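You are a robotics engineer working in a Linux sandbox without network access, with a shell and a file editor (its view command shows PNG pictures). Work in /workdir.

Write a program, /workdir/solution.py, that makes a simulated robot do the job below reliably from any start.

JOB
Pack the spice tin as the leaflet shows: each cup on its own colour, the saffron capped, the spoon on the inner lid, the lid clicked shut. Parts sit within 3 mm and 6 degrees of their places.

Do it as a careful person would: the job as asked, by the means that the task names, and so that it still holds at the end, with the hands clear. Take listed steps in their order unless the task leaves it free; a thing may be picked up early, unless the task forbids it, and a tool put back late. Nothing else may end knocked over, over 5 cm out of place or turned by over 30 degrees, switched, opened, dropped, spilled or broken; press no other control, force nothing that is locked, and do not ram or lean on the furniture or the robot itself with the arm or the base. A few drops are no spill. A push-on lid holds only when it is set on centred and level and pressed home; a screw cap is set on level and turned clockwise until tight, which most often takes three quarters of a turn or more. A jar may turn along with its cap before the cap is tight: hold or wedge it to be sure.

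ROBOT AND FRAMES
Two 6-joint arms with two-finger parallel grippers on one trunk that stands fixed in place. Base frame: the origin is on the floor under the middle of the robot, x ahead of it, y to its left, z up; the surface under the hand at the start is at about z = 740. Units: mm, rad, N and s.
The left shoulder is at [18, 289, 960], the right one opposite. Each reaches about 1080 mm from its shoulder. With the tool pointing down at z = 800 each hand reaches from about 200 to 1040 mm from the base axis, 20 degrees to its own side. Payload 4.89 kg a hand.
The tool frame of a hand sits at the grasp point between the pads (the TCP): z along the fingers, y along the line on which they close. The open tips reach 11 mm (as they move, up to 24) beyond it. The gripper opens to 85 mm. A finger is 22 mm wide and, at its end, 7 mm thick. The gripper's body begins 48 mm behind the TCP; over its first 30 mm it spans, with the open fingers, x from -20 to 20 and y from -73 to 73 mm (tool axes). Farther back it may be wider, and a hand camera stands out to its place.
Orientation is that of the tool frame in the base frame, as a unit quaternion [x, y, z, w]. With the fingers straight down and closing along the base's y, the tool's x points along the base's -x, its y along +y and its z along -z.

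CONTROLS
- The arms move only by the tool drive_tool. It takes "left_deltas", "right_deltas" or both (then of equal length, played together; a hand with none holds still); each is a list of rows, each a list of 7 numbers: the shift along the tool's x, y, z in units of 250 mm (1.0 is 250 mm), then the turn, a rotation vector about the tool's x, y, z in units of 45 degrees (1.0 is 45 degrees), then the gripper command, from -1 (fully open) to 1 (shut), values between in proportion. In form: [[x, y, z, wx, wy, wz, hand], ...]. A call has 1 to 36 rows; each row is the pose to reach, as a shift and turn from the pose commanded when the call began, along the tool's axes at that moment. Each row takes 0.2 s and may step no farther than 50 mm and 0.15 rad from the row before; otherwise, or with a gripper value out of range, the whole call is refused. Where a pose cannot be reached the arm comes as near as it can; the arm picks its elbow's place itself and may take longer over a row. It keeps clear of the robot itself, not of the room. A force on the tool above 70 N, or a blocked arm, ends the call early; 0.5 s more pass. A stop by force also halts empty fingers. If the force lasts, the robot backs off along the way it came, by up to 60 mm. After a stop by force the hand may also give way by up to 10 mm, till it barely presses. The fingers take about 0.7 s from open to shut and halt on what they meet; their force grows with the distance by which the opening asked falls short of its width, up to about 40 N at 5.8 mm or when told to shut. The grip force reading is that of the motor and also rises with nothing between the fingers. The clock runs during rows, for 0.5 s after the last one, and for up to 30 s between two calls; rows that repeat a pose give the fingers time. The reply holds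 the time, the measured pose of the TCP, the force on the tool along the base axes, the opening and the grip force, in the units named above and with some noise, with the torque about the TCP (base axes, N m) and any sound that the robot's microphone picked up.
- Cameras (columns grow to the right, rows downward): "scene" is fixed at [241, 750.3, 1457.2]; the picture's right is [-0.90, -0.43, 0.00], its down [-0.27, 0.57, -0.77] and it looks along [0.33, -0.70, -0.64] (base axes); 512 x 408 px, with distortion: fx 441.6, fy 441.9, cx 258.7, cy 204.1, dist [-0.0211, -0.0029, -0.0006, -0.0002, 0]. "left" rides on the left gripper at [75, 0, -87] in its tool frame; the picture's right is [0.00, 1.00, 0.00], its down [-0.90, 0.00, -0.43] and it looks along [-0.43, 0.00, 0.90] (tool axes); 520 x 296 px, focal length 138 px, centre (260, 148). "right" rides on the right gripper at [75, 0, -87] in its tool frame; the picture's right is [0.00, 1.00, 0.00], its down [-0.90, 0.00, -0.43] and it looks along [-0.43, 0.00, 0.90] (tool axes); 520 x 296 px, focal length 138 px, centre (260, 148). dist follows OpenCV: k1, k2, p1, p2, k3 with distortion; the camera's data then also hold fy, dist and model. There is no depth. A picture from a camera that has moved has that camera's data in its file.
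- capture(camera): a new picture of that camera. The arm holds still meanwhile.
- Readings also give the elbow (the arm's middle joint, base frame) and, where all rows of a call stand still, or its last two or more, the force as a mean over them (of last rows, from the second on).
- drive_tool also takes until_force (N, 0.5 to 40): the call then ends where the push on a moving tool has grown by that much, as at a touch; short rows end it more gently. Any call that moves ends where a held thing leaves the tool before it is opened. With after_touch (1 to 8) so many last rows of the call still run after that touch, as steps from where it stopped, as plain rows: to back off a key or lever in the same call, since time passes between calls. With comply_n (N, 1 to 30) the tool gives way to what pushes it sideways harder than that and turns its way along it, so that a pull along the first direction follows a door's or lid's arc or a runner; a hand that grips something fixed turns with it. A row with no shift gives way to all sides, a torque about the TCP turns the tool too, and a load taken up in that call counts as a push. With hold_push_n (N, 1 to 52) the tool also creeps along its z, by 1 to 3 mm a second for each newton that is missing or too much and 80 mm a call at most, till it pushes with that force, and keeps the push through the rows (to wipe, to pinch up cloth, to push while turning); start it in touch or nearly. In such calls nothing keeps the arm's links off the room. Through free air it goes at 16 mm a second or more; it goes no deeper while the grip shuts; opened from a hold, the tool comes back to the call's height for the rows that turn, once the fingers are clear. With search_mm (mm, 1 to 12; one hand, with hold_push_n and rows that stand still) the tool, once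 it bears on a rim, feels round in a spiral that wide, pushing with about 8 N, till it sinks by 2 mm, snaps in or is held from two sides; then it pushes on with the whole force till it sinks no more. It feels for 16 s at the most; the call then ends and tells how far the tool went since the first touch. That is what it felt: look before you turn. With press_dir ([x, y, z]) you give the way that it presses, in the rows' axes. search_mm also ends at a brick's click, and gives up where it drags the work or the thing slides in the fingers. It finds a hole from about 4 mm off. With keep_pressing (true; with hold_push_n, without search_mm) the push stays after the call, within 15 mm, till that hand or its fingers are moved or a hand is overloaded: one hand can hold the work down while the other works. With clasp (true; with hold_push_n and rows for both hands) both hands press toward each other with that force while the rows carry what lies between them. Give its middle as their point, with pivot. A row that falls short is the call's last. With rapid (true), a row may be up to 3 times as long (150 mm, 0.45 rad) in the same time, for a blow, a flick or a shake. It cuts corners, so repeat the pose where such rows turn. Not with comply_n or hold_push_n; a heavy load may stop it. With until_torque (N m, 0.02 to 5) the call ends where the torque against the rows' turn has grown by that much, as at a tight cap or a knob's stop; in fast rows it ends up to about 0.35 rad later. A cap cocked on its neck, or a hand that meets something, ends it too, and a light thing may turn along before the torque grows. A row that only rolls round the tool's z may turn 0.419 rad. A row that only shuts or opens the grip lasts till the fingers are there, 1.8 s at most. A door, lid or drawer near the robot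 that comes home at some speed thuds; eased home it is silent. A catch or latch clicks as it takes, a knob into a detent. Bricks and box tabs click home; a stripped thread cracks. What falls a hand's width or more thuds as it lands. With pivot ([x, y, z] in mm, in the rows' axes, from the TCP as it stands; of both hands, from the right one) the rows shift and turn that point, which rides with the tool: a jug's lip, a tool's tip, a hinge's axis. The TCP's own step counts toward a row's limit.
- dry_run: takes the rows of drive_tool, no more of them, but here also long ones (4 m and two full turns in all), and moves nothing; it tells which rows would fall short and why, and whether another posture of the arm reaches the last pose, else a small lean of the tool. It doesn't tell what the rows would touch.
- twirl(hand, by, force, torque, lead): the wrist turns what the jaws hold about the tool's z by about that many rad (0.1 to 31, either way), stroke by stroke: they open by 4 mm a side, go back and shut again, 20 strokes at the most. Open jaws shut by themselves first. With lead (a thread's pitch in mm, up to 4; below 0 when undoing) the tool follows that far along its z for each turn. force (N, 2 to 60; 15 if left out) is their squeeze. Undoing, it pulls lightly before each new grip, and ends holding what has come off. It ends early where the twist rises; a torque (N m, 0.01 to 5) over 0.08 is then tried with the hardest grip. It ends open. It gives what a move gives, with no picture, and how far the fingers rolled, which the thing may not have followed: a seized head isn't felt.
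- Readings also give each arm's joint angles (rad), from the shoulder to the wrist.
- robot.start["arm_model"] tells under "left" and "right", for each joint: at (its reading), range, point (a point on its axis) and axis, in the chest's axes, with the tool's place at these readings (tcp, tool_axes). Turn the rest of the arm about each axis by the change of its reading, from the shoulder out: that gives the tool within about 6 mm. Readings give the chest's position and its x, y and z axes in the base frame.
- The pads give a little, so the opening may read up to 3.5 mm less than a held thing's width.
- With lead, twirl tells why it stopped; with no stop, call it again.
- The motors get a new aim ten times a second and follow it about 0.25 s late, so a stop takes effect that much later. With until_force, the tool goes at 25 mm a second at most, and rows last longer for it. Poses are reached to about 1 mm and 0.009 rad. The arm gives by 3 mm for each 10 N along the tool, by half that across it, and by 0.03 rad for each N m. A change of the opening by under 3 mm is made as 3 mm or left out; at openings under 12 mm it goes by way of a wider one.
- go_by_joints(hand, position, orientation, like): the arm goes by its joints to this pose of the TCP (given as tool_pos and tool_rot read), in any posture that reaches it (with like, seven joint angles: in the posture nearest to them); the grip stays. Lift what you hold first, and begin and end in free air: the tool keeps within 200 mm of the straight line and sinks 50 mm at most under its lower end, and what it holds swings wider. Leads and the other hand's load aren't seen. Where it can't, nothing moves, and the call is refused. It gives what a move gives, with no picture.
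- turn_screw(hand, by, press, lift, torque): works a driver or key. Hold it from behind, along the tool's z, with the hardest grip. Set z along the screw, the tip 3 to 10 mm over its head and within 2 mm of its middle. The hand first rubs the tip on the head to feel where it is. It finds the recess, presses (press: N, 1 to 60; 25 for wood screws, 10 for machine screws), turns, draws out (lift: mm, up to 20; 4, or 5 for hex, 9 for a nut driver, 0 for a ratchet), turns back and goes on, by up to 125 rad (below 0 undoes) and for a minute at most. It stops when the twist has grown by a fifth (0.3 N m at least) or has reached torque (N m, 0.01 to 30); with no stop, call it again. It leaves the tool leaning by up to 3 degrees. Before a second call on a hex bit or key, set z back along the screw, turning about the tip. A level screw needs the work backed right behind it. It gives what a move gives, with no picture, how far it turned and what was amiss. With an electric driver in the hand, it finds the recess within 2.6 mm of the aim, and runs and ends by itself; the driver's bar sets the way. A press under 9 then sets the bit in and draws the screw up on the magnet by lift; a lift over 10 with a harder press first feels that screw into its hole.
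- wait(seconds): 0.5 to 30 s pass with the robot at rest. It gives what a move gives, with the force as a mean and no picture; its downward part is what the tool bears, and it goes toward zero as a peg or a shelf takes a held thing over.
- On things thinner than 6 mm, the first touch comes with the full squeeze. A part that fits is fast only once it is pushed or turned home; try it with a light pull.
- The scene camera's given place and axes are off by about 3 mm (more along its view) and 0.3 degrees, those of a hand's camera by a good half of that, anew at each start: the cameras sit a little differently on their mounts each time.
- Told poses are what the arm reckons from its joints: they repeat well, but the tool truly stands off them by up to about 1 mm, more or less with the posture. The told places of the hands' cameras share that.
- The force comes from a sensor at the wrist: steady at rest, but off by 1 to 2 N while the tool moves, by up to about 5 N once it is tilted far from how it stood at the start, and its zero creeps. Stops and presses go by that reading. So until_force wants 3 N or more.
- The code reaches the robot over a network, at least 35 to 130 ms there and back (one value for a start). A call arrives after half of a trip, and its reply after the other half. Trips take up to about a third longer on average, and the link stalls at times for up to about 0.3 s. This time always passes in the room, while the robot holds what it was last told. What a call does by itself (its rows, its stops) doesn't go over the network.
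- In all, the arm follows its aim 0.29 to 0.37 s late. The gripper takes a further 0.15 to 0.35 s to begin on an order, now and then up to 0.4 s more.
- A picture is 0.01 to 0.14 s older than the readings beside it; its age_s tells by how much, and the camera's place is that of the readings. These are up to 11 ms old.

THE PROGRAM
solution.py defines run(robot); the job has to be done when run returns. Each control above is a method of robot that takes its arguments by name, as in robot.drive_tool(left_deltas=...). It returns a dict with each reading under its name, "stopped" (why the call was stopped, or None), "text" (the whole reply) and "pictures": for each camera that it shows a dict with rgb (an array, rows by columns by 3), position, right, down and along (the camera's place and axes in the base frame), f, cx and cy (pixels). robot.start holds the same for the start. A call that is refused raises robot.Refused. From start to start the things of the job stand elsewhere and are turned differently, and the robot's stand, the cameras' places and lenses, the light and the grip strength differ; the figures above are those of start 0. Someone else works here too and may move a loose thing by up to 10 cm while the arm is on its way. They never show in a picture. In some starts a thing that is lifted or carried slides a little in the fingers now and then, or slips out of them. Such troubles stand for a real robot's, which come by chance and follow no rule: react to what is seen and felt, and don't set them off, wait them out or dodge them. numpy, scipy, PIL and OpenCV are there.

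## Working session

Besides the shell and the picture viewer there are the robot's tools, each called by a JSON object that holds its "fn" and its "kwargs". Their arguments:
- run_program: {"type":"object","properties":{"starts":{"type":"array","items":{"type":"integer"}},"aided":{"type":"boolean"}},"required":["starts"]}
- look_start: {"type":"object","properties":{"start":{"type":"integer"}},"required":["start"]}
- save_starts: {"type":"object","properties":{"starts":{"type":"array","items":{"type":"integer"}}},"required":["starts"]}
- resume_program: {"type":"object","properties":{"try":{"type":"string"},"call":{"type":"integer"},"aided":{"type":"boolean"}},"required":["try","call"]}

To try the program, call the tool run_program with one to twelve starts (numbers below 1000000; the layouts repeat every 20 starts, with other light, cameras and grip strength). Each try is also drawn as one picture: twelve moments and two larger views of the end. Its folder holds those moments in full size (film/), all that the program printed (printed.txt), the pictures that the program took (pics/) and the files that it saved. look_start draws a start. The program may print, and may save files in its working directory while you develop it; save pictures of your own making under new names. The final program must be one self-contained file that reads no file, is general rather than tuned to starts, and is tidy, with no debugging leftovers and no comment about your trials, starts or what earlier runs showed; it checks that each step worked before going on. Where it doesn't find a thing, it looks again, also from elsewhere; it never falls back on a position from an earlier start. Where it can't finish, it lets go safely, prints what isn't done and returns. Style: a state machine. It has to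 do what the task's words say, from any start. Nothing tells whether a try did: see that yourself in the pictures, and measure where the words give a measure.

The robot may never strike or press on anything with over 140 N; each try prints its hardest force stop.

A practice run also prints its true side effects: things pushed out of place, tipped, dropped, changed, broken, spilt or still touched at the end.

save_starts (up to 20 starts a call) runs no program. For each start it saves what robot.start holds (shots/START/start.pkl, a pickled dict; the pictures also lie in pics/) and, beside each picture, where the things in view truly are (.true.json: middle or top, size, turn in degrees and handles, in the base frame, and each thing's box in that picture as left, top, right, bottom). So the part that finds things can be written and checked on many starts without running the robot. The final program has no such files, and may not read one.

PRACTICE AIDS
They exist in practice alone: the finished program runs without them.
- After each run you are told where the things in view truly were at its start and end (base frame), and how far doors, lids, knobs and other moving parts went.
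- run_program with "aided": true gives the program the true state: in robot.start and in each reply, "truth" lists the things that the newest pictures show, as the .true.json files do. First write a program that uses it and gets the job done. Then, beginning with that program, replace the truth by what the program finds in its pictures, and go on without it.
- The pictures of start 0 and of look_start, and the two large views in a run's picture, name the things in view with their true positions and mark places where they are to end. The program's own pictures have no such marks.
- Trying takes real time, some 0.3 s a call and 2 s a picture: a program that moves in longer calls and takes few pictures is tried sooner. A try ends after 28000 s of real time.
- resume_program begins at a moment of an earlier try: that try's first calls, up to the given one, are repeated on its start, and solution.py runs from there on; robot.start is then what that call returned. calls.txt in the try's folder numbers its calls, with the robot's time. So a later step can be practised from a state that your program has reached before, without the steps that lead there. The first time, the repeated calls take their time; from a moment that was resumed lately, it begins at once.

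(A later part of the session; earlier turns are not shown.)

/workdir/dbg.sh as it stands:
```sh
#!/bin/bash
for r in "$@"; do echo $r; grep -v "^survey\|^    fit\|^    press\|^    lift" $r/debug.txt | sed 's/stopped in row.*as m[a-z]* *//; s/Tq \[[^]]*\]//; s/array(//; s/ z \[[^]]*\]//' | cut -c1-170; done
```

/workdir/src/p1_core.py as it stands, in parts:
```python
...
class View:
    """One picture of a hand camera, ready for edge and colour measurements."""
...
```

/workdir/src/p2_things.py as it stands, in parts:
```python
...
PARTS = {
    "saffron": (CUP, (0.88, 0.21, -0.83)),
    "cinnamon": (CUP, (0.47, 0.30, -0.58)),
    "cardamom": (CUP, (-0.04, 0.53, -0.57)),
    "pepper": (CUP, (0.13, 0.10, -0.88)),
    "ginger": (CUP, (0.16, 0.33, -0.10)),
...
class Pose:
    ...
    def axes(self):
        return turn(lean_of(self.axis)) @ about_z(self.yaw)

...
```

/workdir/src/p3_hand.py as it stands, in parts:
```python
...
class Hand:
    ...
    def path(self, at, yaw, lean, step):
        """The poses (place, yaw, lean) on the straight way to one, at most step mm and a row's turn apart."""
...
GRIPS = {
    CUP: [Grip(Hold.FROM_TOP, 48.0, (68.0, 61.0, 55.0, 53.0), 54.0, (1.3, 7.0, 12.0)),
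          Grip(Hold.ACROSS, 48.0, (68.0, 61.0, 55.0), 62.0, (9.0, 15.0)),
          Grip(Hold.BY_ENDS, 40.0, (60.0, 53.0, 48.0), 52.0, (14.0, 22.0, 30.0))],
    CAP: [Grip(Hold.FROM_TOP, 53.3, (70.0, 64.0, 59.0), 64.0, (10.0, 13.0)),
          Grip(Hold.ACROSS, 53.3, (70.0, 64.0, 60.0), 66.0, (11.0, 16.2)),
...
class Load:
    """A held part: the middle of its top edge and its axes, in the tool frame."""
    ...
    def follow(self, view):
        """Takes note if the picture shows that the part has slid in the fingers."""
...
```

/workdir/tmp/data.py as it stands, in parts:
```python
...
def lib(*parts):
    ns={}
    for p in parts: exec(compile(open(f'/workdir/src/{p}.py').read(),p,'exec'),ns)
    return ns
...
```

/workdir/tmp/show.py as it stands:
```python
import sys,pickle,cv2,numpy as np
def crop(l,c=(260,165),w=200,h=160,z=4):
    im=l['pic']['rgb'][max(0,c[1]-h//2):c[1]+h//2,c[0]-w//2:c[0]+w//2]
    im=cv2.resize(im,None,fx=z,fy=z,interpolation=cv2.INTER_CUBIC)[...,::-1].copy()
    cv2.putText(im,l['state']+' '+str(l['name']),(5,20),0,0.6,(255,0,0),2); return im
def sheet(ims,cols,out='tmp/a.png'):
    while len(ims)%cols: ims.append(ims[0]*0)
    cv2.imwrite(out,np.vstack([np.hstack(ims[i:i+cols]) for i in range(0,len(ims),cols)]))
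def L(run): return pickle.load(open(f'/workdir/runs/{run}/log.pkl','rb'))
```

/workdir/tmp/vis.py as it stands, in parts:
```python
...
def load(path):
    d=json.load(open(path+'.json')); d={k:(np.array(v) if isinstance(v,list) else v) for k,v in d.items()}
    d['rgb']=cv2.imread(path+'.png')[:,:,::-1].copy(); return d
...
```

{"fn": "run_program", "kwargs": {"starts": [113,111,118,108,101,107,104,116,119,112,114,117], "aided": true}}

```text
start 113: the program ran to its end; ended at 853 s after 473 calls; force stops 0; side effects: none; picture: runs/021_start113/film.png
truly, at the start (base frame, mm): turmeric cup middle [332.0, -233.0, 766.0], turned 19.0 degrees; ginger cup middle [363.0, 178.0, 770.0], turned 45.0 degrees; pepper cup middle [450.0, -233.0, 770.0], turned -171.0 degrees; cardamom cup middle [358.0, 355.0, 770.0], turned 105.0 degrees; cinnamon cup middle [362.0, -36.0, 770.0], turned -133.0 degrees; sugar cup middle [670.0, 130.0, 770.0], turned -83.0 degrees; saffron cup middle [367.0, 274.0, 770.0], turned -161.0 degrees; flat inner lid middle [598.0, -294.0, 758.0], turned -90.0 degrees; spice spoon middle [385.0, 85.0, 760.0], turned 48.0 degrees; small cup lid middle [670.0, -110.0, 756.0], turned 90.0 degrees; spice tin lid middle [590.0, 295.0, 779.0], turned 90.0 degrees; spice tin middle [540.0, 10.0, 779.0], turned -90.0 degrees; spice board middle [535.0, 10.0, 745.0], turned -90.0 degrees; spice tin leaflet middle [869.0, 73.0, 873.0], turned -86.0 degrees
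truly, at the end (base frame, mm): spice tin lid middle [540.0, 10.0, 825.0], turned 88.0 degrees; wiper cage middle [570.0, -800.0, 775.0], turned -90.0 degrees
The tin is packed and shut.

start 111: the program ran to its end; ended at 831 s after 479 calls; force stops 0; side effects: none; picture: runs/021_start111/film.png
truly, at the start (base frame, mm): turmeric cup middle [446.0, -129.0, 770.0], turned -162.0 degrees; ginger cup middle [405.0, 327.0, 770.0], turned 172.0 degrees; pepper cup middle [405.0, -303.0, 770.0], turned -76.0 degrees; cardamom cup middle [599.0, 113.0, 770.0], turned -79.0 degrees; cinnamon cup middle [496.0, -253.0, 770.0], turned -5.0 degrees; sugar cup middle [720.0, 80.0, 770.0], turned -83.0 degrees; saffron cup middle [454.0, 193.0, 770.0], turned -129.0 degrees; flat inner lid middle [569.0, -410.0, 758.0], turned 106.0 degrees; spice spoon middle [388.0, 3.0, 750.0], turned 84.0 degrees; small cup lid middle [720.0, -160.0, 756.0], turned 90.0 degrees; spice tin lid middle [667.0, 272.0, 779.0], turned 1.0 degrees; spice tin middle [590.0, -40.0, 779.0], turned -90.0 degrees; spice board middle [585.0, -40.0, 745.0], turned -90.0 degrees
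truly, at the end (base frame, mm): spice tin lid middle [590.0, -40.0, 825.0], turned -1.0 degrees
The tin is packed and shut.

start 118: the program ran to its end; ended at 813 s after 479 calls; force stops 0; side effects: none; picture: runs/021_start118/film.png
truly, at the start (base frame, mm): turmeric cup middle [626.0, -301.0, 770.0], turned 4.0 degrees; ginger cup middle [484.0, 299.0, 766.0], turned 10.0 degrees; pepper cup middle [485.0, -410.0, 766.0], turned -105.0 degrees; cardamom cup middle [594.0, 138.0, 770.0], turned 6.0 degrees; cinnamon cup middle [545.0, -276.0, 770.0], turned 133.0 degrees; sugar cup middle [541.0, 13.0, 770.0], turned 100.0 degrees; saffron cup middle [577.0, 263.0, 770.0], turned 118.0 degrees; flat inner lid middle [785.0, -384.0, 758.0], turned 77.0 degrees; spice spoon middle [487.0, 118.0, 750.0], turned 85.0 degrees; small cup lid middle [820.0, -160.0, 756.0], turned 90.0 degrees; spice tin lid middle [738.0, 313.0, 779.0], turned -85.0 degrees; spice tin middle [690.0, -40.0, 779.0], turned -90.0 degrees; spice board middle [685.0, -40.0, 745.0], turned -90.0 degrees
truly, at the end (base frame, mm): spice tin lid middle [690.0, -40.0, 825.0], turned -87.0 degrees
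The tin is packed and shut.

start 108: the program ran to its end; ended at 808 s after 467 calls; force stops 0; side effects: none; picture: runs/021_start108/film.png
truly, at the start (base frame, mm): turmeric cup middle [440.0, -339.0, 767.0], turned 82.0 degrees; ginger cup middle [471.0, 103.0, 770.0], turned 66.0 degrees; pepper cup middle [458.0, -256.0, 770.0], turned -1.0 degrees; cardamom cup middle [451.0, 259.0, 770.0], turned 37.0 degrees; cinnamon cup middle [432.0, -481.0, 765.0], turned 17.0 degrees; sugar cup middle [770.0, 30.0, 770.0], turned -83.0 degrees; saffron cup middle [438.0, -91.0, 767.0], turned 56.0 degrees; flat inner lid middle [710.0, -425.0, 758.0], turned 69.0 degrees; spice spoon middle [453.0, 10.0, 760.0], turned 140.0 degrees; small cup lid middle [770.0, -210.0, 756.0], turned 90.0 degrees; spice tin lid middle [712.0, 214.0, 779.0], turned 166.0 degrees; spice tin middle [640.0, -90.0, 779.0], turned -90.0 degrees; spice board middle [635.0, -90.0, 745.0], turned -90.0 degrees
truly, at the end (base frame, mm): spice tin lid middle [640.0, -90.0, 825.0], turned 166.0 degrees
turmeric: the right hand does not reach its aim
The tin is packed and shut.

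start 101: the program ran to its end; ended at 759 s after 453 calls; force stops 0; side effects: none; picture: runs/021_start101/film.png
truly, at the start (base frame, mm): turmeric cup middle [529.0, -397.0, 770.0], turned 140.0 degrees; ginger cup middle [537.0, 155.0, 770.0], turned -27.0 degrees; pepper cup middle [590.0, -156.0, 770.0], turned -134.0 degrees; cardamom cup middle [574.0, 396.0, 770.0], turned -176.0 degrees; cinnamon cup middle [534.0, -279.0, 770.0], turned 171.0 degrees; sugar cup middle [629.0, 161.0, 770.0], turned -7.0 degrees; saffron cup middle [482.0, 378.0, 766.0], turned 24.0 degrees; flat inner lid middle [747.0, -345.0, 758.0], turned 163.0 degrees; spice spoon middle [519.0, -3.0, 760.0], turned 104.0 degrees; small cup lid middle [820.0, -110.0, 756.0], turned 90.0 degrees; spice tin lid middle [782.0, 388.0, 778.0], turned 120.0 degrees; spice tin middle [690.0, 10.0, 779.0], turned -90.0 degrees; spice board middle [685.0, 10.0, 745.0], turned -90.0 degrees
truly, at the end (base frame, mm): spice tin lid middle [691.0, 11.0, 825.0], turned 129.0 degrees
The tin is packed and shut.

start 107: the program ran to its end; ended at 772 s after 452 calls; force stops 0; side effects: none; picture: runs/021_start107/film.png
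truly, at the start (base frame, mm): turmeric cup middle [437.0, -28.0, 770.0], turned -141.0 degrees; ginger cup middle [474.0, 134.0, 770.0], turned -95.0 degrees; pepper cup middle [387.0, -241.0, 766.0], turned 161.0 degrees; cardamom cup middle [386.0, 134.0, 766.0], turned -107.0 degrees; cinnamon cup middle [429.0, -338.0, 770.0], turned -86.0 degrees; sugar cup middle [720.0, 80.0, 770.0], turned -83.0 degrees; saffron cup middle [458.0, 339.0, 770.0], turned 123.0 degrees; flat inner lid middle [665.0, -343.0, 758.0], turned 3.0 degrees; spice spoon middle [426.0, 59.0, 760.0], turned -26.0 degrees; small cup lid middle [720.0, -160.0, 756.0], turned 90.0 degrees; spice tin lid middle [640.0, 245.0, 779.0], turned 90.0 degrees; spice tin middle [590.0, -40.0, 779.0], turned -90.0 degrees; spice board middle [585.0, -40.0, 745.0], turned -90.0 degrees
truly, at the end (base frame, mm): spice tin lid middle [622.0, 27.0, 825.0], turned 87.0 degrees
The tin is packed and shut.

start 104: the program ran to its end; ended at 1195 s after 693 calls; force stops 0; side effects: none; picture: runs/021_start104/film.png
truly, at the start (base frame, mm): turmeric cup middle [380.0, -194.0, 770.0], turned -24.0 degrees; ginger cup middle [401.0, 463.0, 770.0], turned -143.0 degrees; pepper cup middle [354.0, 17.0, 770.0], turned -106.0 degrees; cardamom cup middle [359.0, 373.0, 770.0], turned -147.0 degrees; cinnamon cup middle [477.0, -230.0, 770.0], turned 44.0 degrees; sugar cup middle [670.0, 180.0, 770.0], turned -83.0 degrees; saffron cup middle [334.0, 95.0, 766.0], turned -33.0 degrees; flat inner lid middle [631.0, -276.0, 758.0], turned 95.0 degrees; spice spoon middle [375.0, -44.0, 760.0], turned 177.0 degrees; small cup lid middle [670.0, -60.0, 756.0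], turned 90.0 degrees; spice tin lid middle [593.0, 412.0, 779.0], turned 35.0 degrees; spice tin middle [540.0, 60.0, 779.0], turned -90.0 degrees; spice board middle [535.0, 60.0, 745.0], turned -90.0 degrees; spice tin leaflet middle [863.0, 98.0, 873.0], turned -94.0 degrees
truly, at the end (base frame, mm): spice tin lid middle [540.0, 60.0, 825.0], turned 30.0 degrees; wiper cage middle [570.0, -750.0, 775.0], turned -90.0 degrees
ginger: the left hand was stopped: stopped in row 11 (left hand): the held thing left the tool; the commanded pose is now the measured one
ginger: the left hand was stopped: stopped in row 5 (left hand): the held thing left the tool; the commanded pose is now the measured one
ginger: the right hand was stopped: stopped in row 4 (right hand): the held thing left the tool; the commanded pose is now the measured one
turmeric: it does not go into its place
sugar: the left hand was stopped: stopped in row 4 (left hand): the held thing left the tool; the commanded pose is now the measured one
The tin is packed and shut.

start 116: the program ran to its end; ended at 894 s after 519 calls; force stops 0; side effects: none; picture: runs/021_start116/film.png
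truly, at the start (base frame, mm): turmeric cup middle [482.0, -133.0, 766.0], turned 175.0 degrees; ginger cup middle [525.0, 166.0, 770.0], turned -114.0 degrees; pepper cup middle [529.0, 63.0, 770.0], turned -73.0 degrees; cardamom cup middle [526.0, 446.0, 770.0], turned 148.0 degrees; cinnamon cup middle [548.0, -321.0, 770.0], turned 98.0 degrees; sugar cup middle [561.0, 247.0, 770.0], turned 64.0 degrees; saffron cup middle [641.0, 238.0, 770.0], turned 76.0 degrees; flat inner lid middle [704.0, -322.0, 758.0], turned -171.0 degrees; spice spoon middle [745.0, 259.0, 760.0], turned 126.0 degrees; small cup lid middle [820.0, -60.0, 756.0], turned 90.0 degrees; spice tin lid middle [754.0, 435.0, 779.0], turned -3.0 degrees; spice tin middle [690.0, 60.0, 779.0], turned -90.0 degrees; spice board middle [685.0, 60.0, 745.0], turned -90.0 degrees
truly, at the end (base frame, mm): spice tin lid middle [690.0, 60.0, 825.0], turned -2.0 degrees
ginger: it met something above its place
The tin is packed and shut.

start 119: the program ran to its end; ended at 782 s after 432 calls; force stops 0; side effects: none; picture: runs/021_start119/film.png
truly, at the start (base frame, mm): turmeric cup middle [390.0, -125.0, 770.0], turned 129.0 degrees; ginger cup middle [479.0, 181.0, 770.0], turned 51.0 degrees; pepper cup middle [354.0, 115.0, 770.0], turned -141.0 degrees; cardamom cup middle [353.0, 362.0, 770.0], turned -136.0 degrees; cinnamon cup middle [332.0, -208.0, 766.0], turned 125.0 degrees; sugar cup middle [670.0, 146.0, 770.0], turned 15.0 degrees; saffron cup middle [460.0, 300.0, 770.0], turned -2.0 degrees; flat inner lid middle [595.0, -315.0, 758.0], turned -90.0 degrees; spice spoon middle [381.0, 30.0, 760.0], turned 4.0 degrees; small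 cup lid middle [497.0, -457.0, 755.0], turned 78.0 degrees; spice tin lid middle [614.0, 337.0, 779.0], turned -88.0 degrees; spice tin middle [540.0, -40.0, 779.0], turned -90.0 degrees; spice board middle [535.0, -40.0, 745.0], turned -90.0 degrees; spice tin leaflet middle [849.0, -41.0, 873.0], turned -91.0 degrees
truly, at the end (base frame, mm): spice tin lid middle [540.0, -40.0, 825.0], turned -87.0 degrees
The tin is packed and shut.

start 112: the program ran to its end; ended at 757 s after 429 calls; force stops 0; side effects: none; picture: runs/021_start112/film.png
truly, at the start (base frame, mm): turmeric cup middle [433.0, -115.0, 766.0], turned 44.0 degrees; ginger cup middle [455.0, 205.0, 770.0], turned -163.0 degrees; pepper cup middle [433.0, -283.0, 766.0], turned -150.0 degrees; cardamom cup middle [474.0, 485.0, 770.0], turned 174.0 degrees; cinnamon cup middle [526.0, -236.0, 770.0], turned 81.0 degrees; sugar cup middle [770.0, 230.0, 770.0], turned -83.0 degrees; saffron cup middle [491.0, 333.0, 770.0], turned 39.0 degrees; flat inner lid middle [708.0, -250.0, 758.0], turned 26.0 degrees; spice spoon middle [505.0, -39.0, 760.0], turned 177.0 degrees; small cup lid middle [634.0, 263.0, 756.0], turned -72.0 degrees; spice tin lid middle [720.0, 450.0, 779.0], turned -87.0 degrees; spice tin middle [640.0, 110.0, 779.0], turned -90.0 degrees; spice board middle [635.0, 110.0, 745.0], turned -90.0 degrees; spice tin leaflet middle [975.0, 195.0, 873.0], turned -88.0 degrees
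truly, at the end (base frame, mm): spice tin lid middle [640.0, 111.0, 825.0], turned -86.0 degrees; wiper cage middle [670.0, -700.0, 775.0], turned -90.0 degrees
The tin is packed and shut.

start 114: the program ran to its end; ended at 748 s after 434 calls; force stops 0; side effects: none; picture: runs/021_start114/film.png
truly, at the start (base frame, mm): turmeric cup middle [587.0, -183.0, 770.0], turned -10.0 degrees; ginger cup middle [593.0, 47.0, 770.0], turned 74.0 degrees; pepper cup middle [573.0, -351.0, 770.0], turned 67.0 degrees; cardamom cup middle [617.0, 307.0, 770.0], turned -47.0 degrees; cinnamon cup middle [685.0, -518.0, 766.0], turned -4.0 degrees; sugar cup middle [870.0, 30.0, 770.0], turned -83.0 degrees; saffron cup middle [731.0, 63.0, 770.0], turned 93.0 degrees; flat inner lid middle [795.0, -365.0, 758.0], turned -90.0 degrees; spice spoon middle [589.0, -256.0, 760.0], turned -16.0 degrees; small cup lid middle [870.0, -210.0, 756.0], turned 90.0 degrees; spice tin lid middle [774.0, 210.0, 779.0], turned -93.0 degrees; spice tin middle [740.0, -90.0, 779.0], turned -90.0 degrees; spice board middle [735.0, -90.0, 745.0], turned -90.0 degrees
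truly, at the end (base frame, mm): spice tin lid middle [740.0, -90.0, 825.0], turned -95.0 degrees
The tin is packed and shut.

start 117: the program ran to its end; ended at 753 s after 448 calls; force stops 0; side effects: none; picture: runs/021_start117/film.png
truly, at the start (base frame, mm): turmeric cup middle [385.0, -139.0, 766.0], turned 107.0 degrees; ginger cup middle [465.0, 235.0, 770.0], turned -95.0 degrees; pepper cup middle [439.0, -39.0, 770.0], turned 83.0 degrees; cardamom cup middle [444.0, 351.0, 770.0], turned 97.0 degrees; cinnamon cup middle [451.0, -308.0, 770.0], turned -176.0 degrees; sugar cup middle [720.0, 180.0, 770.0], turned -83.0 degrees; saffron cup middle [431.0, 485.0, 766.0], turned 16.0 degrees; flat inner lid middle [627.0, -260.0, 758.0], turned -45.0 degrees; spice spoon middle [428.0, 158.0, 760.0], turned 84.0 degrees; small cup lid middle [720.0, -60.0, 756.0], turned 90.0 degrees; spice tin lid middle [662.0, 368.0, 779.0], turned 1.0 degrees; spice tin middle [590.0, 60.0, 779.0], turned -90.0 degrees; spice board middle [585.0, 60.0, 745.0], turned -90.0 degrees; spice tin leaflet middle [893.0, 33.0, 873.0], turned -90.0 degrees
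truly, at the end (base frame, mm): spice tin lid middle [590.0, 60.0, 825.0], turned 1.0 degrees; wiper cage middle [620.0, -750.0, 775.0], turned -90.0 degrees
The tin is packed and shut.
```

```bash
cd /workdir && cat > tmp/judge.py <<'E'
"""aided runs: true offsets of every part from its place, when it was last seen"""
import sys,pickle,glob,numpy as np
SH={"cardamom": 0, "cinnamon": 60, "sugar": 120, "turmeric": 180, "ginger": 240, "pepper": 300}
N={'cap': 'small cup lid', 'spoon': 'spice spoon', 'inner lid': 'flat inner lid', 'lid': 'spice tin lid'}
tw=lambda a:np.array([np.cos(np.radians(a)),np.sin(np.radians(a))])
for d in sorted(sum([glob.glob('runs/%s*'%r) for r in sys.argv[1:]],[])):
    L=pickle.load(open(d+'/log.pkl','rb')); out=[]; worst=0
    def last(name):
        ls=[l for l in L if l['name']==name and l['state'] in('verify','locate')]
        return ls[-1]['truth'] if ls else None
    T=last('sugar'); zs=set()
    if not T: print(d,'incomplete'); continue
    tin=np.array(T['spice tin']['centre'][:2]); y=T['spice tin']['yaw']+90
    for n in ['saffron',*SH]:
        t=T[n+' cup']; g=tin+(63.5*tw(SH[n]+y) if n in SH else 0); worst=max(worst,np.hypot(*(t['centre'][:2]-g))); zs.add((t['centre'][2],t['tilt']))
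    c=T['small cup lid']; out.append('cups %.1f z/tilt %s cap %.1f z %s'%(worst,sorted(zs),np.hypot(*(c['centre'][:2]-tin)),c['centre'][2]))
    T=last('spoon')
    if T:
        tin=np.array(T['spice tin']['centre'][:2]); y=T['spice tin']['yaw']; i=T['flat inner lid']; s=T['spice spoon']
        out.append('inner %.1f z %s spoon %.1f z %s yaw %+.0f tilt %s'%(np.hypot(*(i['centre'][:2]-tin)),i['centre'][2],np.hypot(*(s['centre'][:2]-20*tw(y)-tin)),s['centre'][2],(s['yaw']-y+180)%360-180,s['tilt']))
    T=last('lid')
    if T: l=T['spice tin lid']; out.append('lid z %s tilt %s tinyaw %s'%(l['centre'][2],l['tilt'],y))
    print(d[5:],*out)
E
python3 tmp/judge.py 021; ./dbg.sh runs/021_start108 | grep -A14 "== turmeric" | head -24;  ./dbg.sh runs/021_start116 | grep -A22 "== ginger" | head -30; ./dbg.sh runs/021_start107 | grep "tin"
```

```text
021_start101 cups 2.1 z/tilt [(774.0, 0)] cap 2.0 z 790.0 inner 1.4 z 808.0 spoon 1.0 z 813.0 yaw +0 tilt 0 lid z 825.0 tilt 0 tinyaw -90.0
021_start104 cups 2.0 z/tilt [(774.0, 0)] cap 1.0 z 790.0 inner 1.4 z 808.0 spoon 2.8 z 813.0 yaw +0 tilt 0 lid z 825.0 tilt 0 tinyaw -90.0
021_start107 cups 2.0 z/tilt [(774.0, 0)] cap 1.0 z 790.0 inner 1.0 z 808.0 spoon 1.8 z 813.0 yaw -1 tilt 0 lid z 825.0 tilt 0 tinyaw -74.0
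021_start108 cups 1.4 z/tilt [(774.0, 0)] cap 1.4 z 790.0 inner 0.0 z 808.0 spoon 1.0 z 813.0 yaw -1 tilt 0 lid z 825.0 tilt 0 tinyaw -90.0
021_start111 cups 1.4 z/tilt [(774.0, 0)] cap 1.4 z 790.0 inner 1.4 z 808.0 spoon 2.2 z 813.0 yaw +0 tilt 0 lid z 825.0 tilt 0 tinyaw -90.0
021_start112 cups 2.0 z/tilt [(774.0, 0)] cap 0.0 z 790.0 inner 1.4 z 808.0 spoon 2.2 z 813.0 yaw +0 tilt 0 lid z 825.0 tilt 0 tinyaw -90.0
021_start113 cups 1.4 z/tilt [(774.0, 0)] cap 1.4 z 790.0 inner 0.0 z 808.0 spoon 0.0 z 813.0 yaw +0 tilt 0 lid z 825.0 tilt 0 tinyaw -90.0
021_start114 cups 1.4 z/tilt [(774.0, 0)] cap 1.4 z 790.0 inner 0.0 z 808.0 spoon 0.0 z 813.0 yaw -1 tilt 0 lid z 825.0 tilt 0 tinyaw -90.0
021_start116 cups 1.4 z/tilt [(774.0, 0)] cap 1.4 z 790.0 inner 1.4 z 808.0 spoon 1.4 z 813.0 yaw +0 tilt 0 lid z 825.0 tilt 0 tinyaw -90.0
021_start117 cups 1.3 z/tilt [(774.0, 0)] cap 1.0 z 790.0 inner 0.0 z 808.0 spoon 1.0 z 813.0 yaw +0 tilt 0 lid z 825.0 tilt 0 tinyaw -90.0
021_start118 cups 1.0 z/tilt [(774.0, 0)] cap 1.0 z 790.0 inner 1.0 z 808.0 spoon 1.4 z 813.0 yaw +0 tilt 0 lid z 825.0 tilt 0 tinyaw -90.0
021_start119 cups 1.1 z/tilt [(774.0, 0)] cap 0.0 z 790.0 inner 0.0 z 808.0 spoon 0.0 z 813.0 yaw +0 tilt 0 lid z 825.0 tilt 0 tinyaw -90.0
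== turmeric (right) call 238 t=422 pic 71
    located [ 431.9 -339.4  787. ] tilt 24.3 yaw -0.0 sc 0.83 TRUE [ 440. -339.  767.] tilt 24 yaw 82.0
    could_go [ 431.4 -339.4  788.2] 90 [ -1.3 -24.3   0. ] True
    grip FROM_TOP w 48 at [-0.5  0.   1.2] yaw 90 lean [ -1.3 -24.3   0. ] open 68
turmeric: the right hand does not reach its aim
== turmeric (right) call 260 t=455 pic 78
    fallen pic 78 ([ 440.3, -339.2,  767.9]), 'tilt 24 sc 0.64') TRUE [ 440. -339.  767.] tilt 24 yaw 82.0
    located [ 431.8 -339.7  786.1] tilt 23.5 yaw 0.0 sc 0.73 TRUE [ 440. -339.  767.] tilt 24 yaw 82.0
    could_go [ 431.3 -339.7  787.3] -90 [ -0.2 -23.5   0. ] True
    grip FROM_TOP w 48 at [-0.5  0.   1.2] yaw -90 lean [ -0.2 -23.5   0. ] open 68
    ! call 288 [576.7 -89.9 800.6] F [-0.1 -0.3  0.1]  gap 47.3 t 507.6 []
== sugar (left) call 299 t=529 pic 88
    located [770.4  31.  790. ] tilt 0.0 yaw -0.0 sc 0.61 TRUE [770.  30. 770.] tilt 0 yaw -83.0
    grip FROM_TOP w 48 at [0.  0.  1.3] yaw -0 lean [0. 0. 0.] open 68
    ! call 324 [609.  -34.9 795.5] F [0.1 0.6 1.3]  gap 47.6 t 571.5 []
== inner lid (right) call 341 t=603 pic 100
    located [ 673.2 -379.5  753.7] tilt 0.0 yaw 2.7 sc 0.67 TRUE [ 673. -379.  758.] tilt 0 yaw 68.0
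    grip FROM_TOP w 41 at [ 0.  0. 24.] yaw 3 lean [0. 0. 0.] open 62
    ! call 371 [640.9 -90.3 827.6] F [-0.5 -0.2 -0.5]  gap 40.9 t 651.1 []
== spoon (right) call 380 t=666 pic 112
== ginger (left) call 230 t=399 pic 62
    located [525.3 166.8 790. ] tilt 0.0 yaw -0.0 sc 0.69 TRUE [525. 166. 770.] tilt 0 yaw -114.0
    grip FROM_TOP w 48 at [0.  0.  1.3] yaw -0 lean [0. 0. 0.] open 68
    ! call 253 [657.8   6.9 860.6] F [ 1.2 -0.1 -0.8]  gap 46.3 t 435.5 []
ginger: it met something above its place
    set_down call 254 swing 0
    ! call 258 [585.8 -80.  804.8] F [ 0.4 -0.3  0.8]  gap 46.3 t 446.0 []
== ginger (left) call 267 t=460 pic 71
    fallen pic 71 ([537.8, -27.1, 770. ]), 'tilt 0 sc 0.49') TRUE [538. -27. 770.] tilt 0 yaw -44.0
    fallen pic 75 ([538. , -23.9, 770. ]), 'tilt 0 sc 0.57') TRUE [538. -27. 770.] tilt 0 yaw -44.0
    located [537.6 -26.3 790. ] tilt 0.0 yaw -0.0 sc 0.73 TRUE [538. -27. 770.] tilt 0 yaw -44.0
    grip FROM_TOP w 48 at [0.  0.  1.3] yaw -0 lean [0. 0. 0.] open 68
    ! call 304 [657.5   5.9 795.3] F [0.6 0.  1.2]  gap 47.6 t 530.9 []
== turmeric (left) call 313 t=546 pic 85
    located [ 476.3 -132.2  785.8] tilt 16.8 yaw -0.0 sc 0.79 TRUE [ 482. -133.  766.] tilt 16 yaw 175.0
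    could_go [ 475.9 -132.2  787.1] 90 [ -1.  -16.8   0. ] True
    grip FROM_TOP w 48 at [-0.4  0.   1.2] yaw 90 lean [ -1.  -16.8   0. ] open 68
    ! call 336 [625.8  61.  796.9] F [1.  0.5 0.8]  gap 47.6 t 584.6 []
== sugar (left) call 345 t=600 pic 94
    located [561.2 247.3 790. ] tilt 0.0 yaw -0.0 sc 0.60 TRUE [561. 247. 770.] tilt 0 yaw 64.0
    grip FROM_TOP w 48 at [0.  0.  1.3] yaw -0 lean [0. 0. 0.] open 68
    slide [ 1.   0.  -0.7] [-0.  -3.2 -0. ] expect [657.4 117.1 862.2] TRUE [658. 117. 842.] tilt 0 yaw 4.0
    ! call 367 [658.7 113.9 802.8] F [ 1.6  0.1 -1.4]  gap 47.6 t 636.6 []
    ! call 372 [659.6 113.9 803.2] F [ 0.9 -0.3 -0.7]  gap 47.6 t 643.5 []
    ! call 377 [659.  115.3 806. ] F [ 0.2 -0.6  0.7]  gap 47.6 t 650.1 []
    ! call 382 [658.2 114.8 805.6] F [ 1.1  0.5 -0.3]  gap 47.6 t 656.7 []
    ! call 387 [657.4 114.7 805.8] F [ 1.5 -0.2  0.1]  gap 47.6 t 663.3 []
    ! call 392 [657.8 113.2 796.3] F [1.5 0.3 1.1]  gap 47.6 t 671.0 []
== inner lid (right) call 409 t=704 pic 106
    located [ 703.9 -322.5  753.7] tilt 0.0 yaw -0.7 sc 0.78 TRUE [ 704. -322.  758.] tilt 0 yaw -171.0
tin [590.1 -40.4 808. ] tilt 0.0 yaw -0.1 sc 0.78 TRUE [590. -40. 779.] tilt 0 yaw -90.0 [[-0. ,  0.6,  0.3]), array([-0.1,  1.1, -0.9])]
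    tin(1) [589.3 -39.1 808. ] tilt 0.0 yaw -0.1 sc 0.80 d [-0.8  1.4] TRUE [590. -40. 779.] tilt 0 yaw
    tin(1) [590.2 -40.4 808. ] tilt 0.0 yaw -0.1 sc 0.77 d [ 1.2 -1.1] TRUE [590. -40. 779.] tilt 0 yaw
    tin(1) [592.  -43.8 808. ] tilt 0.0 yaw -0.1 sc -0.00 d [ 1.6 -3.8] TRUE [621.  27. 779.] tilt 0 yaw
    tin(1) [620.4  27.7 808. ] tilt 0.0 yaw 15.1 sc 0.82 d [-0.9  1.4] TRUE [621.  27. 779.] tilt 0 yaw
    tin(3) [621.3  26.6 808. ] tilt 0.0 yaw 15.1 sc 0.72 d [ 1.2 -1.3] TRUE [621.  27. 779.] tilt 0 yaw
The tin is packed and shut.
```

```bash
cd /workdir && ./dbg.sh runs/021_start104 | sed -n '/== ginger/,/== inner/p' | cut -c1-150
```

```text
== ginger (left) call 220 t=377 pic 62
    located [402.3 463.3 790. ] tilt 0.0 yaw -0.0 sc 0.78 TRUE [401. 463. 770.] tilt 0 yaw -142.0
    grip FROM_TOP w 48 at [0.  0.  1.3] yaw -0 lean [0. 0. 0.] open 68
    ! call 239 [482.8 127.5 862.5] F [ 0.7 -0.4 -0.6]  gap 31.7 t 408.0 stopped in row 11 (left hand): the held thing left the tool; the comma []
ginger: the left hand was stopped: stopped in row 11 (left hand): the held thing left the tool; the commanded pose is now the measured one
== ginger (left) call 243 t=413 pic 67
    fallen pic 67 ([395.5, 209. , 774. ]), 'tilt 90 sc 0.45') TRUE [394. 209. 774.] tilt 90 yaw -71.0
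    fallen pic 71 ([395.1, 208.7, 774. ]), 'tilt 90 sc 0.53') TRUE [394. 209. 774.] tilt 90 yaw -71.0
    located [376.1 202.5 774. ] tilt 90.0 yaw 0.0 sc 0.53 TRUE [394. 209. 774.] tilt 90 yaw -71.0
    grip ACROSS w 48 at [18.9  6.5  9. ] yaw -162 lean [-1.7 -0.6  0. ] open 68
    ! call 270 [394.9 208.9 856.1] F [ 0.3 -0.5 -0.2]  gap 0.0 t 472.6 stopped in row 5 (left hand): the held thing left the tool; the comman []
ginger: the left hand was stopped: stopped in row 5 (left hand): the held thing left the tool; the commanded pose is now the measured one
== ginger (left) call 274 t=478 pic 76
    fallen pic 76 ([395.6, 207.2, 774. ]), 'tilt 90 sc 0.51') TRUE [395. 208. 774.] tilt 90 yaw -72.0
    fallen pic 80 ([396. , 207.6, 774. ]), 'tilt 90 sc 0.52') TRUE [395. 208. 774.] tilt 90 yaw -72.0
    located [377.  201.4 774. ] tilt 90.0 yaw 0.0 sc 0.52 TRUE [395. 208. 774.] tilt 90 yaw -72.0
    grip ACROSS w 48 at [18.9  6.5  9. ] yaw -162 lean [-1.9 -0.6  0. ] open 68
    hand_over call 301 swing 90
    taker [ 0.4 -0.   0.3] yaw 40 [34.4 29.   0. ] F [1.5 2.7 2.8] gap 47.5
    set_down call 313 swing 0
    ! call 316 [616.8 -99.4 791. ] F [0.3 1.4 2.7]  gap 47.5 t 562.9 []
== ginger (right) call 325 t=578 pic 90
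    fallen pic 90 ([617.4, -99.3, 770. ]), 'tilt 0 sc 0.68') TRUE [ 616. -100.  770.] tilt 0 yaw 73.0
    located [617.6 -99.3 790. ] tilt 0.0 yaw -0.0 sc 0.81 TRUE [ 616. -100.  770.] tilt 0 yaw 73.0
    grip FROM_TOP w 48 at [0.  0.  1.3] yaw -0 lean [0. 0. 0.] open 68
    ! call 342 [566.2 -49.6 863.9] F [0.4 0.4 1.4]  gap 3.6 t 611.1 stopped in row 4 (right hand): the held thing left the tool; the comma []
ginger: the right hand was stopped: stopped in row 4 (right hand): the held thing left the tool; the commanded pose is now the measured one
== ginger (right) call 346 t=617 pic 96
    fallen pic 96 ([596.1, -81.7, 770. ]), 'tilt 0 sc 0.63') TRUE [596. -82. 770.] tilt 0 yaw 93.0
    fallen pic 100 ([597.6, -81.7, 770. ]), 'tilt 0 sc 0.63') TRUE [596. -82. 770.] tilt 0 yaw 93.0
    located [597.6 -81.3 790. ] tilt 0.0 yaw -0.0 sc 0.82 TRUE [596. -82. 770.] tilt 0 yaw 93.0
    grip FROM_TOP w 48 at [0.  0.  1.3] yaw -30 lean [0. 0. 0.] open 68
    ! call 376 [509.4   5.4 795.9] F [1.2 0.6 2.2]  gap 47.9 t 679.3 []
== turmeric (right) call 385 t=694 pic 110
    located [ 381.2 -193.6  790. ] tilt 0.0 yaw 0.0 sc 0.91 TRUE [ 380. -194.  770.] tilt 0 yaw -23.0
    grip FROM_TOP w 48 at [0.  0.  1.3] yaw 0 lean [0. 0. 0.] open 68
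    slide [-0.1 -0.   8.4] [ 0.   2.9 -0. ] expect [477.1  60.3 852.7] TRUE [479.  60. 829.] tilt 0 yaw -26.0
    ! call 407 [476.7  60.8 820.6] F [-0.3  0.9  2.5]  gap 47.2 t 729.3 []
    ! call 412 [478.2  61.2 821.1] F [0.1 0.1 2.1]  gap 47.2 t 735.0 []
    ! call 417 [477.8  62.2 821.3] F [1.5 0.8 2.2]  gap 47.2 t 740.5 []
    ! call 422 [475.3  62.1 820.4] F [0.  0.  1.5]  gap 47.2 t 746.3 []
    ! call 425 [475.6  60.9 820.4] F [1.  0.9 1.5]  gap 47.2 t 749.9 []
    ! call 430 [475.9  60.  820.6] F [0.6 0.5 1.3]  gap 47.2 t 755.5 []
    ! call 433 [477.3  59.4 821. ] F [-0.1  0.6  1.1]  gap 47.2 t 759.0 []
    ! call 438 [479.7  61.1 821. ] F [0.5 0.9 2.5]  gap 47.2 t 764.6 []
    ! call 443 [478.1  63.9 821.6] F [0.6 0.5 2.5]  gap 47.2 t 770.2 []
    ! call 446 [475.1  62.9 820.9] F [1.3 0.2 2. ]  gap 47.2 t 773.7 []
    ! call 449 [472.9  61.2 816.8] F [0.2 0.3 0.3]  gap 47.2 t 777.5 []
    ! call 454 [475.2  58.5 820.7] F [-0.1  0.5  1.5]  gap 47.2 t 783.2 []
    ! call 457 [477.5  58.2 821.5] F [-0.3  1.2  1.9]  gap 47.2 t 786.7 []
turmeric: it does not go into its place
    set_down call 459 swing 3
    ! call 463 [396.4 161.3 804.1] F [0.3 0.7 0.8]  gap 47.2 t 799.2 []
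== turmeric (left) call 474 t=820 pic 119
    fallen pic 119 ([400.4, 160.3, 770. ]), 'tilt 0 sc 0.68') TRUE [399. 160. 770.] tilt 0 yaw -18.0
    located [400.5 160.5 790. ] tilt 0.0 yaw 0.0 sc 0.86 TRUE [399. 160. 770.] tilt 0 yaw -18.0
    grip FROM_TOP w 48 at [0.  0.  1.3] yaw 0 lean [0. 0. 0.] open 68
    ! call 502 [477.7  61.  795.4] F [ 0.2 -0.9 -0.1]  gap 47.9 t 867.6 []
== sugar (left) call 511 t=884 pic 129
    located [671.8 180.2 790. ] tilt 0.0 yaw -0.0 sc 0.56 TRUE [670. 180. 770.] tilt 0 yaw -83.0
    grip FROM_TOP w 48 at [0.  0.  1.3] yaw -0 lean [0. 0. 0.] open 68
    ! call 527 [666.2 189.2 863.3] F [ 0.4 -0.7 -0.8]  gap 36.7 t 909.1 stopped in row 4 (left hand): the held thing left the tool; the comman []
sugar: the left hand was stopped: stopped in row 4 (left hand): the held thing left the tool; the commanded pose is now the measured one
== sugar (left) call 531 t=914 pic 134
    fallen pic 134 ([668.9, 178.5, 770. ]), 'tilt 0 sc 0.59') TRUE [667. 179. 770.] tilt 0 yaw -68.0
    fallen pic 138 ([667.9, 178.4, 770. ]), 'tilt 0 sc 0.61') TRUE [667. 179. 770.] tilt 0 yaw -68.0
    located [668.1 179.1 790. ] tilt 0.0 yaw -0.0 sc 0.79 TRUE [667. 179. 770.] tilt 0 yaw -68.0
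    grip FROM_TOP w 48 at [0.  0.  1.3] yaw -0 lean [0. 0. 0.] open 68
    ! call 566 [509.  115.7 795.6] F [ 0.1 -1.   0.3]  gap 47.9 t 979.9 []
== inner lid (right) call 584 t=1012 pic 151
```

```bash
cd /workdir && sed -n '244,262p' runs/021_start108/calls.txt | tr '\n' ';'; echo; sed -n '246,268p' runs/021_start116/calls.txt | tr '\n' ';'; python3 - <<'E'
import sys; sys.path.insert(0,'tmp')
from show import *
np.set_printoptions(precision=1,suppress=True)
ims=[]
for run,idx,n in (('021_start116',(66,67,68,69,70,71),'ginger cup'),('021_start104',(114,115),'turmeric cup'),('021_start108',(74,75),'turmeric cup')):
    LL=L(run)
    for i in idx:
        l=LL[i]; t=l['truth'][n]; print(run,i,l['state'],l['at'],l['gap'],t['centre'],t['tilt'],t['foot_top_z'])
        if i not in (69,70): ims.append(crop(l,(260,170),200,160,2))
sheet(ims,4)
E
```

```text
244 429.5 s drive_tool;245 429.6 s capture;246 433.6 s drive_tool;247 433.7 s capture;248 434.4 s dry_run;249 436.3 s drive_tool;250 436.5 s capture;251 437.8 s drive_tool;252 438.7 s drive_tool;253 439.6 s drive_tool;254 440.5 s drive_tool;255 441.4 s drive_tool;256 442.7 s drive_tool;257 444.0 s drive_tool;258 446.7 s drive_tool;259 446.8 s capture;260 450.7 s drive_tool;261 450.9 s capture;262 454.8 s drive_tool;
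246 425.6 s capture;247 426.9 s drive_tool;248 429.0 s drive_tool;249 430.6 s drive_tool;250 433.1 s drive_tool;251 433.2 s capture;252 434.4 s drive_tool;253 435.5 s drive_tool;254 436.5 s drive_tool;255 437.6 s drive_tool;256 439.9 s drive_tool;257 441.0 s drive_tool;258 446.0 s drive_tool;259 447.5 s drive_tool;260 448.9 s drive_tool;261 450.4 s drive_tool;262 452.2 s drive_tool;263 452.2 s capture;264 456.2 s drive_tool;265 456.3 s capture;266 460.2 s drive_tool;267 460.3 s capture;268 462.8 s drive_tool;021_start116 66 pick [525.6 166.3 791.6] 47.6 [525.0, 166.0, 770.0] 0 [750.0, 790.0]
021_start116 67 carry [657.7   6.7 863.7] 46.3 [649.0, -5.0, 830.0] 0 [809.0, 850.0]
021_start116 68 choose [689.7  60.6 850.1] 85.3 [578.0, -94.0, 770.0] 0 [750.0, 790.0]
021_start116 69 choose [689.7  60.4 850.3] 85.3 [578.0, -94.0, 770.0] 0 [750.0, 790.0]
021_start116 70 choose [689.8  60.3 849.8] 85.3 [578.0, -94.0, 770.0] 0 [750.0, 790.0]
021_start116 71 locate [620.7 -81.5 834.9] 85.3 [550.0, -48.0, 770.0] 0 [750.0, 790.0]
021_start104 114 pick [ 380.9 -193.3  791.8] 47.5 [380.0, -194.0, 770.0] 0 [750.0, 790.0]
021_start104 115 carry [476.7  60.5 862.9] 47.2 [479.0, 60.0, 829.0] 0 [809.0, 849.0]
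021_start108 74 pick [ 398.9 -337.3  860.5] 68.0 [440.0, -339.0, 767.0] 24 [738.0, 797.0]
021_start108 75 choose [640.8 -90.4 849.9] 84.8 [440.0, -339.0, 767.0] 24 [738.0, 797.0]
```

View /workdir/tmp/a.png

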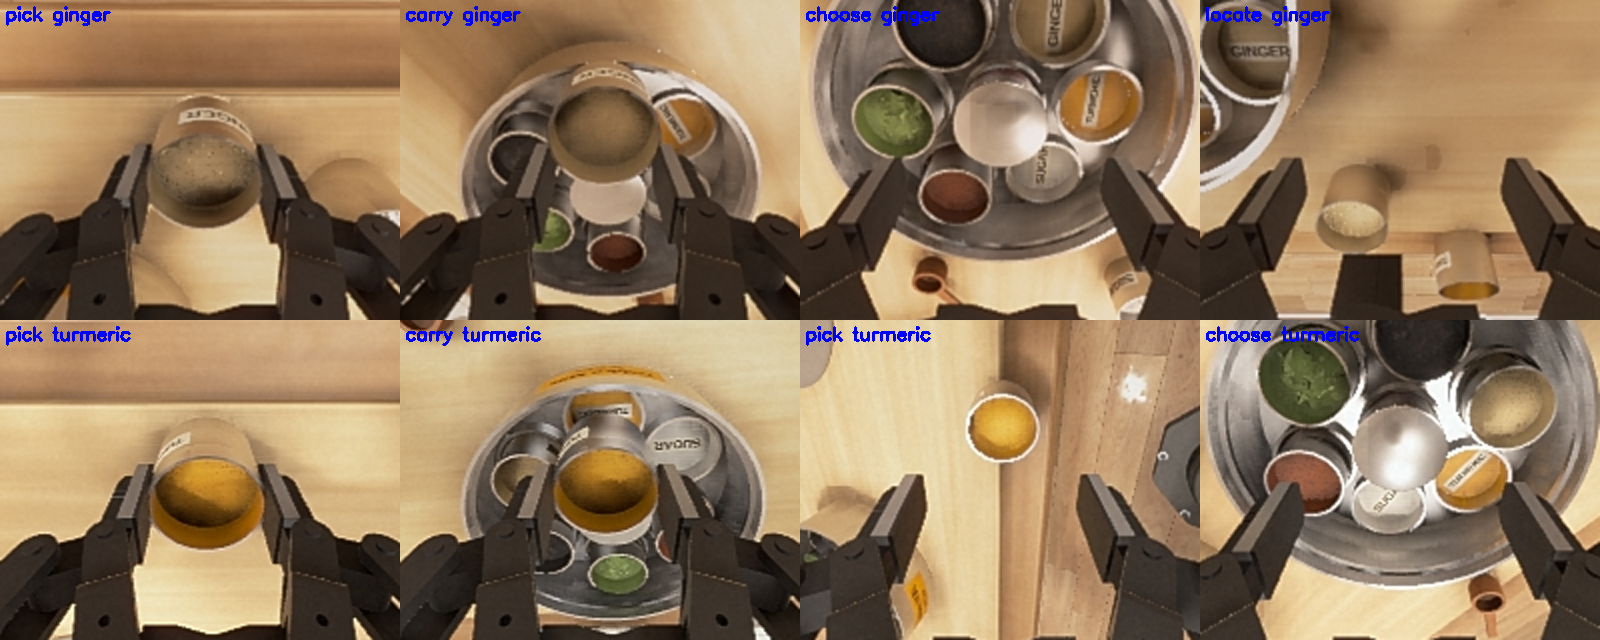

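```bash
cd /workdir && cat > tmp/slideset.py <<'E'
"""tmp/slides.pkl: (grasp picture, carry picture, true slide) for every carry"""
import sys,glob,pickle; sys.path.insert(0,'tmp')
from data import lib
globals().update(lib('p0_head','p1_core','p2_things','p2z_fallen','p3_hand'))
np.set_printoptions(precision=1,suppress=True)
N={'cap': 'small cup lid', 'spoon': 'spice spoon', 'inner lid': 'flat inner lid', 'lid': 'spice tin lid'}
out=[]
for f in sorted(glob.glob('runs/01[1-8]_*/log.pkl')+glob.glob('runs/02[1-9]_*/log.pkl')+glob.glob('runs/0[3-9]*/log.pkl')):
    L=pickle.load(open(f,'rb')); run=f.split('/')[1]
    for i,l in enumerate(L):
        if l['state']=='carry' and L[i-1]['state']=='pick' and l.get('load') is not None and l['truth']:
            p=L[i-1]; n=N.get(l['name'],l['name']+' cup'); a,b=p['truth'][n],l['truth'][n]
            ca=(np.array(a['centre'])-p['at'])@p['axes']; cb=(np.array(b['centre'])-l['at'])@l['axes']
            c=dict(run=run,i=i,name=l['name'],d=cb-ca,tilts=(a['tilt'],b['tilt']),load=l['load'],logs=[{k:x[k] for k in('pic','gap','mount','at','axes')} for x in (p,l)])
            out.append(c)
            if np.linalg.norm(c['d'])>2.5: print(len(out)-1,run,i,l['name'],c['d'],c['tilts'],'lean %.0f %.0f'%(np.degrees(np.arccos(-p['axes'][2,2])),np.degrees(np.arccos(min(1,-l['axes'][2,2])))),'gap',p['gap'],l['gap'])
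print(len(out)); pickle.dump(out,open('tmp/slides.pkl','wb'))
E
python3 tmp/slideset.py
```

```text
0 011_start0 25 saffron [  0.9  -0.3 -46.8] (19, 1) lean 21 0 gap 68.4 48.0
1 011_start0 33 cap [  0.3  -0.7 -45.6] (0, 0) lean 0 0 gap 69.9 54.0
2 011_start0 41 cinnamon [ -0.2   0.8 -44. ] (19, 1) lean 20 1 gap 68.4 47.6
3 011_start0 49 cardamom [  0.1  -0.2 -44.7] (0, 0) lean 0 0 gap 68.0 48.0
4 011_start0 57 pepper [ -0.2  -0.2 -44.3] (0, 0) lean 0 0 gap 68.4 47.6
5 011_start0 65 ginger [ -0.6   1.4 -44.5] (0, 1) lean 0 0 gap 68.0 47.6
6 011_start0 70 ginger [ -0.9   1.2 -45.1] (0, 0) lean 0 0 gap 68.4 47.6
7 011_start0 78 turmeric [ -1.2  -0.1 -43.9] (16, 1) lean 17 0 gap 68.4 47.6
8 011_start0 86 sugar [ -0.1  -0.3 -44.3] (0, 0) lean 0 0 gap 68.4 48.0
9 011_start14 54 saffron [  0.1   1.4 -44.6] (0, 0) lean 0 0 gap 68.4 48.1
10 011_start14 62 cap [  0.2   1.  -45.8] (0, 0) lean 0 0 gap 70.0 54.4
11 011_start14 70 cinnamon [ -0.3   1.2 -45. ] (16, 1) lean 18 0 gap 68.4 48.1
12 011_start14 78 cardamom [ -0.6   1.1 -45. ] (0, 0) lean 0 0 gap 68.0 47.5
13 011_start14 86 pepper [ -1.5   2.9 -44.2] (0, 0) lean 0 0 gap 68.4 48.1
14 011_start14 98 ginger [  1.4   0.5 -45. ] (0, 0) lean 0 0 gap 68.4 47.5
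15 011_start14 116 turmeric [ -0.   -0.8 -44.9] (0, 0) lean 0 0 gap 68.0 48.1
16 011_start14 124 sugar [  0.8   1.9 -44.2] (0, 0) lean 0 0 gap 68.4 47.5
17 011_start14 135 inner lid [ -0.4  -0.2 -45.8] (0, 0) lean 0 0 gap 62.5 40.9
18 011_start14 143 spoon [ -0.    0.9 -45. ] (0, 0) lean 0 0 gap 25.6 10.1
19 011_start14 154 lid [ -0.8   0.9 -43.9] (0, 0) lean 0 0 gap 52.4 29.5
65 013_start16 49 cardamom [-0.5  0.2  4.3] (0, 1) lean 0 0 gap 48.0 47.7
141 015_start47 30 saffron [0.5 0.5 7.2] (0, 3) lean 0 0 gap 48.1 48.3
154 015_start48 67 ginger [-0.9  0.8 11.6] (0, 0) lean 0 0 gap 47.6 47.6
165 015_start49 67 ginger [ 4.1 -0.8 13. ] (0, 0) lean 0 0 gap 47.9 46.4
199 015_start52 76 turmeric [ 0.4 -0.2  5. ] (17, 0) lean 16 0 gap 47.6 47.3
200 015_start52 85 sugar [-0.2  0.2  3.2] (0, 1) lean 0 0 gap 47.6 47.6
221 015_start58 22 saffron [0.  0.  5.6] (0, 0) lean 0 0 gap 47.6 47.6
232 017_start62 40 cardamom [-0.2 -0.2  5.1] (0, 0) lean 0 0 gap 47.7 47.7
275 021_start104 58 pepper [-1.  -1.  12.2] (0, 0) lean 0 0 gap 47.9 46.8
277 021_start104 115 turmeric [-3.   0.3 12.1] (0, 0) lean 0 0 gap 47.5 47.2
287 021_start107 58 pepper [ 0.1 -0.2 13.7] (20, 2) lean 21 1 gap 47.9 46.2
309 021_start111 58 pepper [0.1 0.4 5.4] (0, 0) lean 0 0 gap 48.1 47.7
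318 021_start112 40 cinnamon [ 0.3 -0.3  2.9] (0, 0) lean 0 0 gap 47.2 47.6
349 021_start116 22 saffron [ 0.  -0.1  2.7] (0, 0) lean 0 0 gap 48.0 47.6
352 021_start116 49 cardamom [-1.   0.1 11.8] (0, 0) lean 0 0 gap 48.0 47.6
354 021_start116 67 ginger [14.   0.4 12.1] (0, 0) lean 0 0 gap 47.6 46.3
393 021_start119 118 lid [0.2 0.1 2.5] (0, 2) lean 1 1 gap 29.6 29.6
394
```

```bash
cd /workdir && cat > tmp/t_slide.py <<'E'
import sys,pickle; sys.path.insert(0,'tmp')
from data import lib
ns=lib('p0_head','p1_core','p2_things','p2z_fallen','p3_hand'); globals().update(ns)
np.set_printoptions(precision=1,suppress=True)
C=pickle.load(open('tmp/slides.pkl','rb'))
def evaluate(follow,verbose=True,only=None):
    errs=[]
    for k,c in enumerate(C):
        if k<20 or (only and not only(c)): continue
        sh=PARTS[c['name']][0]
        if 'V' not in c: c['V']=[View(l['pic'],l['gap'],l['mount']) for l in c['logs']]
        load=Load(sh,GRIPS[sh][0],c['load'][0].copy(),c['load'][1].copy(),c['V'][0])
        follow(load,c['V'][1]); d=load.at-c['load'][0]; p=np.degrees(Rotation.from_matrix(load.axes@c['load'][1].T).as_rotvec()[1])
        if verbose and (np.linalg.norm(c['d'])>2.5 or np.abs(d).max()>0): print(k,c['run'],c['name'],'true',c['d'],c['tilts'],'est',d,'pitch %.1f'%p,'  <<<' if abs(d[0]-c['d'][0])>1.8 or abs(d[2]-c['d'][2])>2.5 or abs(p)>2.5 else '')
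if __name__=='__main__': evaluate(Load.follow)
E
time python3 tmp/t_slide.py
```

```text
Still running in the background as job /tmp/bash_jobs.1000/280a923a080d (pid 5742).
```

```bash
cd /workdir && cat /tmp/bash_jobs.1000/280a923a080d/stdout; free -m; ls -la tmp/slides.pkl; top -bn1 | head -12
```

```text
               total        used        free      shared  buff/cache   available
Mem:            3984        3901          83          13          43          84
Swap:              0           0           0
-rw-r--r-- 1 agent agent 364429641 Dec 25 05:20 tmp/slides.pkl
top - 05:35:05 up  7:20,  0 users,  load average: 3.98, 3.40, 2.15
Tasks: 82 total, 4 running, 78 sleep, 0 d-sleep, 0 stopped, 0 zombie
%Cpu(s):  0.1 us, 90.0 sy,  0.0 ni,  0.1 id,  6.8 wa,  0.0 hi,  1.2 si,  1.8 st 
MiB Mem :   3984.7 total,     84.9 free,   3899.9 used,     40.7 buff/cache     
MiB Swap:      0.0 total,      0.0 free,      0.0 used.     84.9 avail Mem 

  PID USER      PR  NI    VIRT    RES    SHR S  %CPU  %MEM     TIME+ COMMAND
   51 root      20   0       0      0      0 R 100.0   0.0  12:50.16 kswapd0
 5745 agent     20   0 4401128   3.7g    336 R 200.0  95.0   5:16.52 python3.13
  441 root      20   0   23576  14740   2420 R 100.0   0.4   3:59.46 python3.13
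 5768 agent     20   0    8484   3272   1020 R 100.0   0.1   0:21.04 top
  353 root       0 -20       0      0      0 I 100.0   0.0   0:27.07 kworker/1+
```

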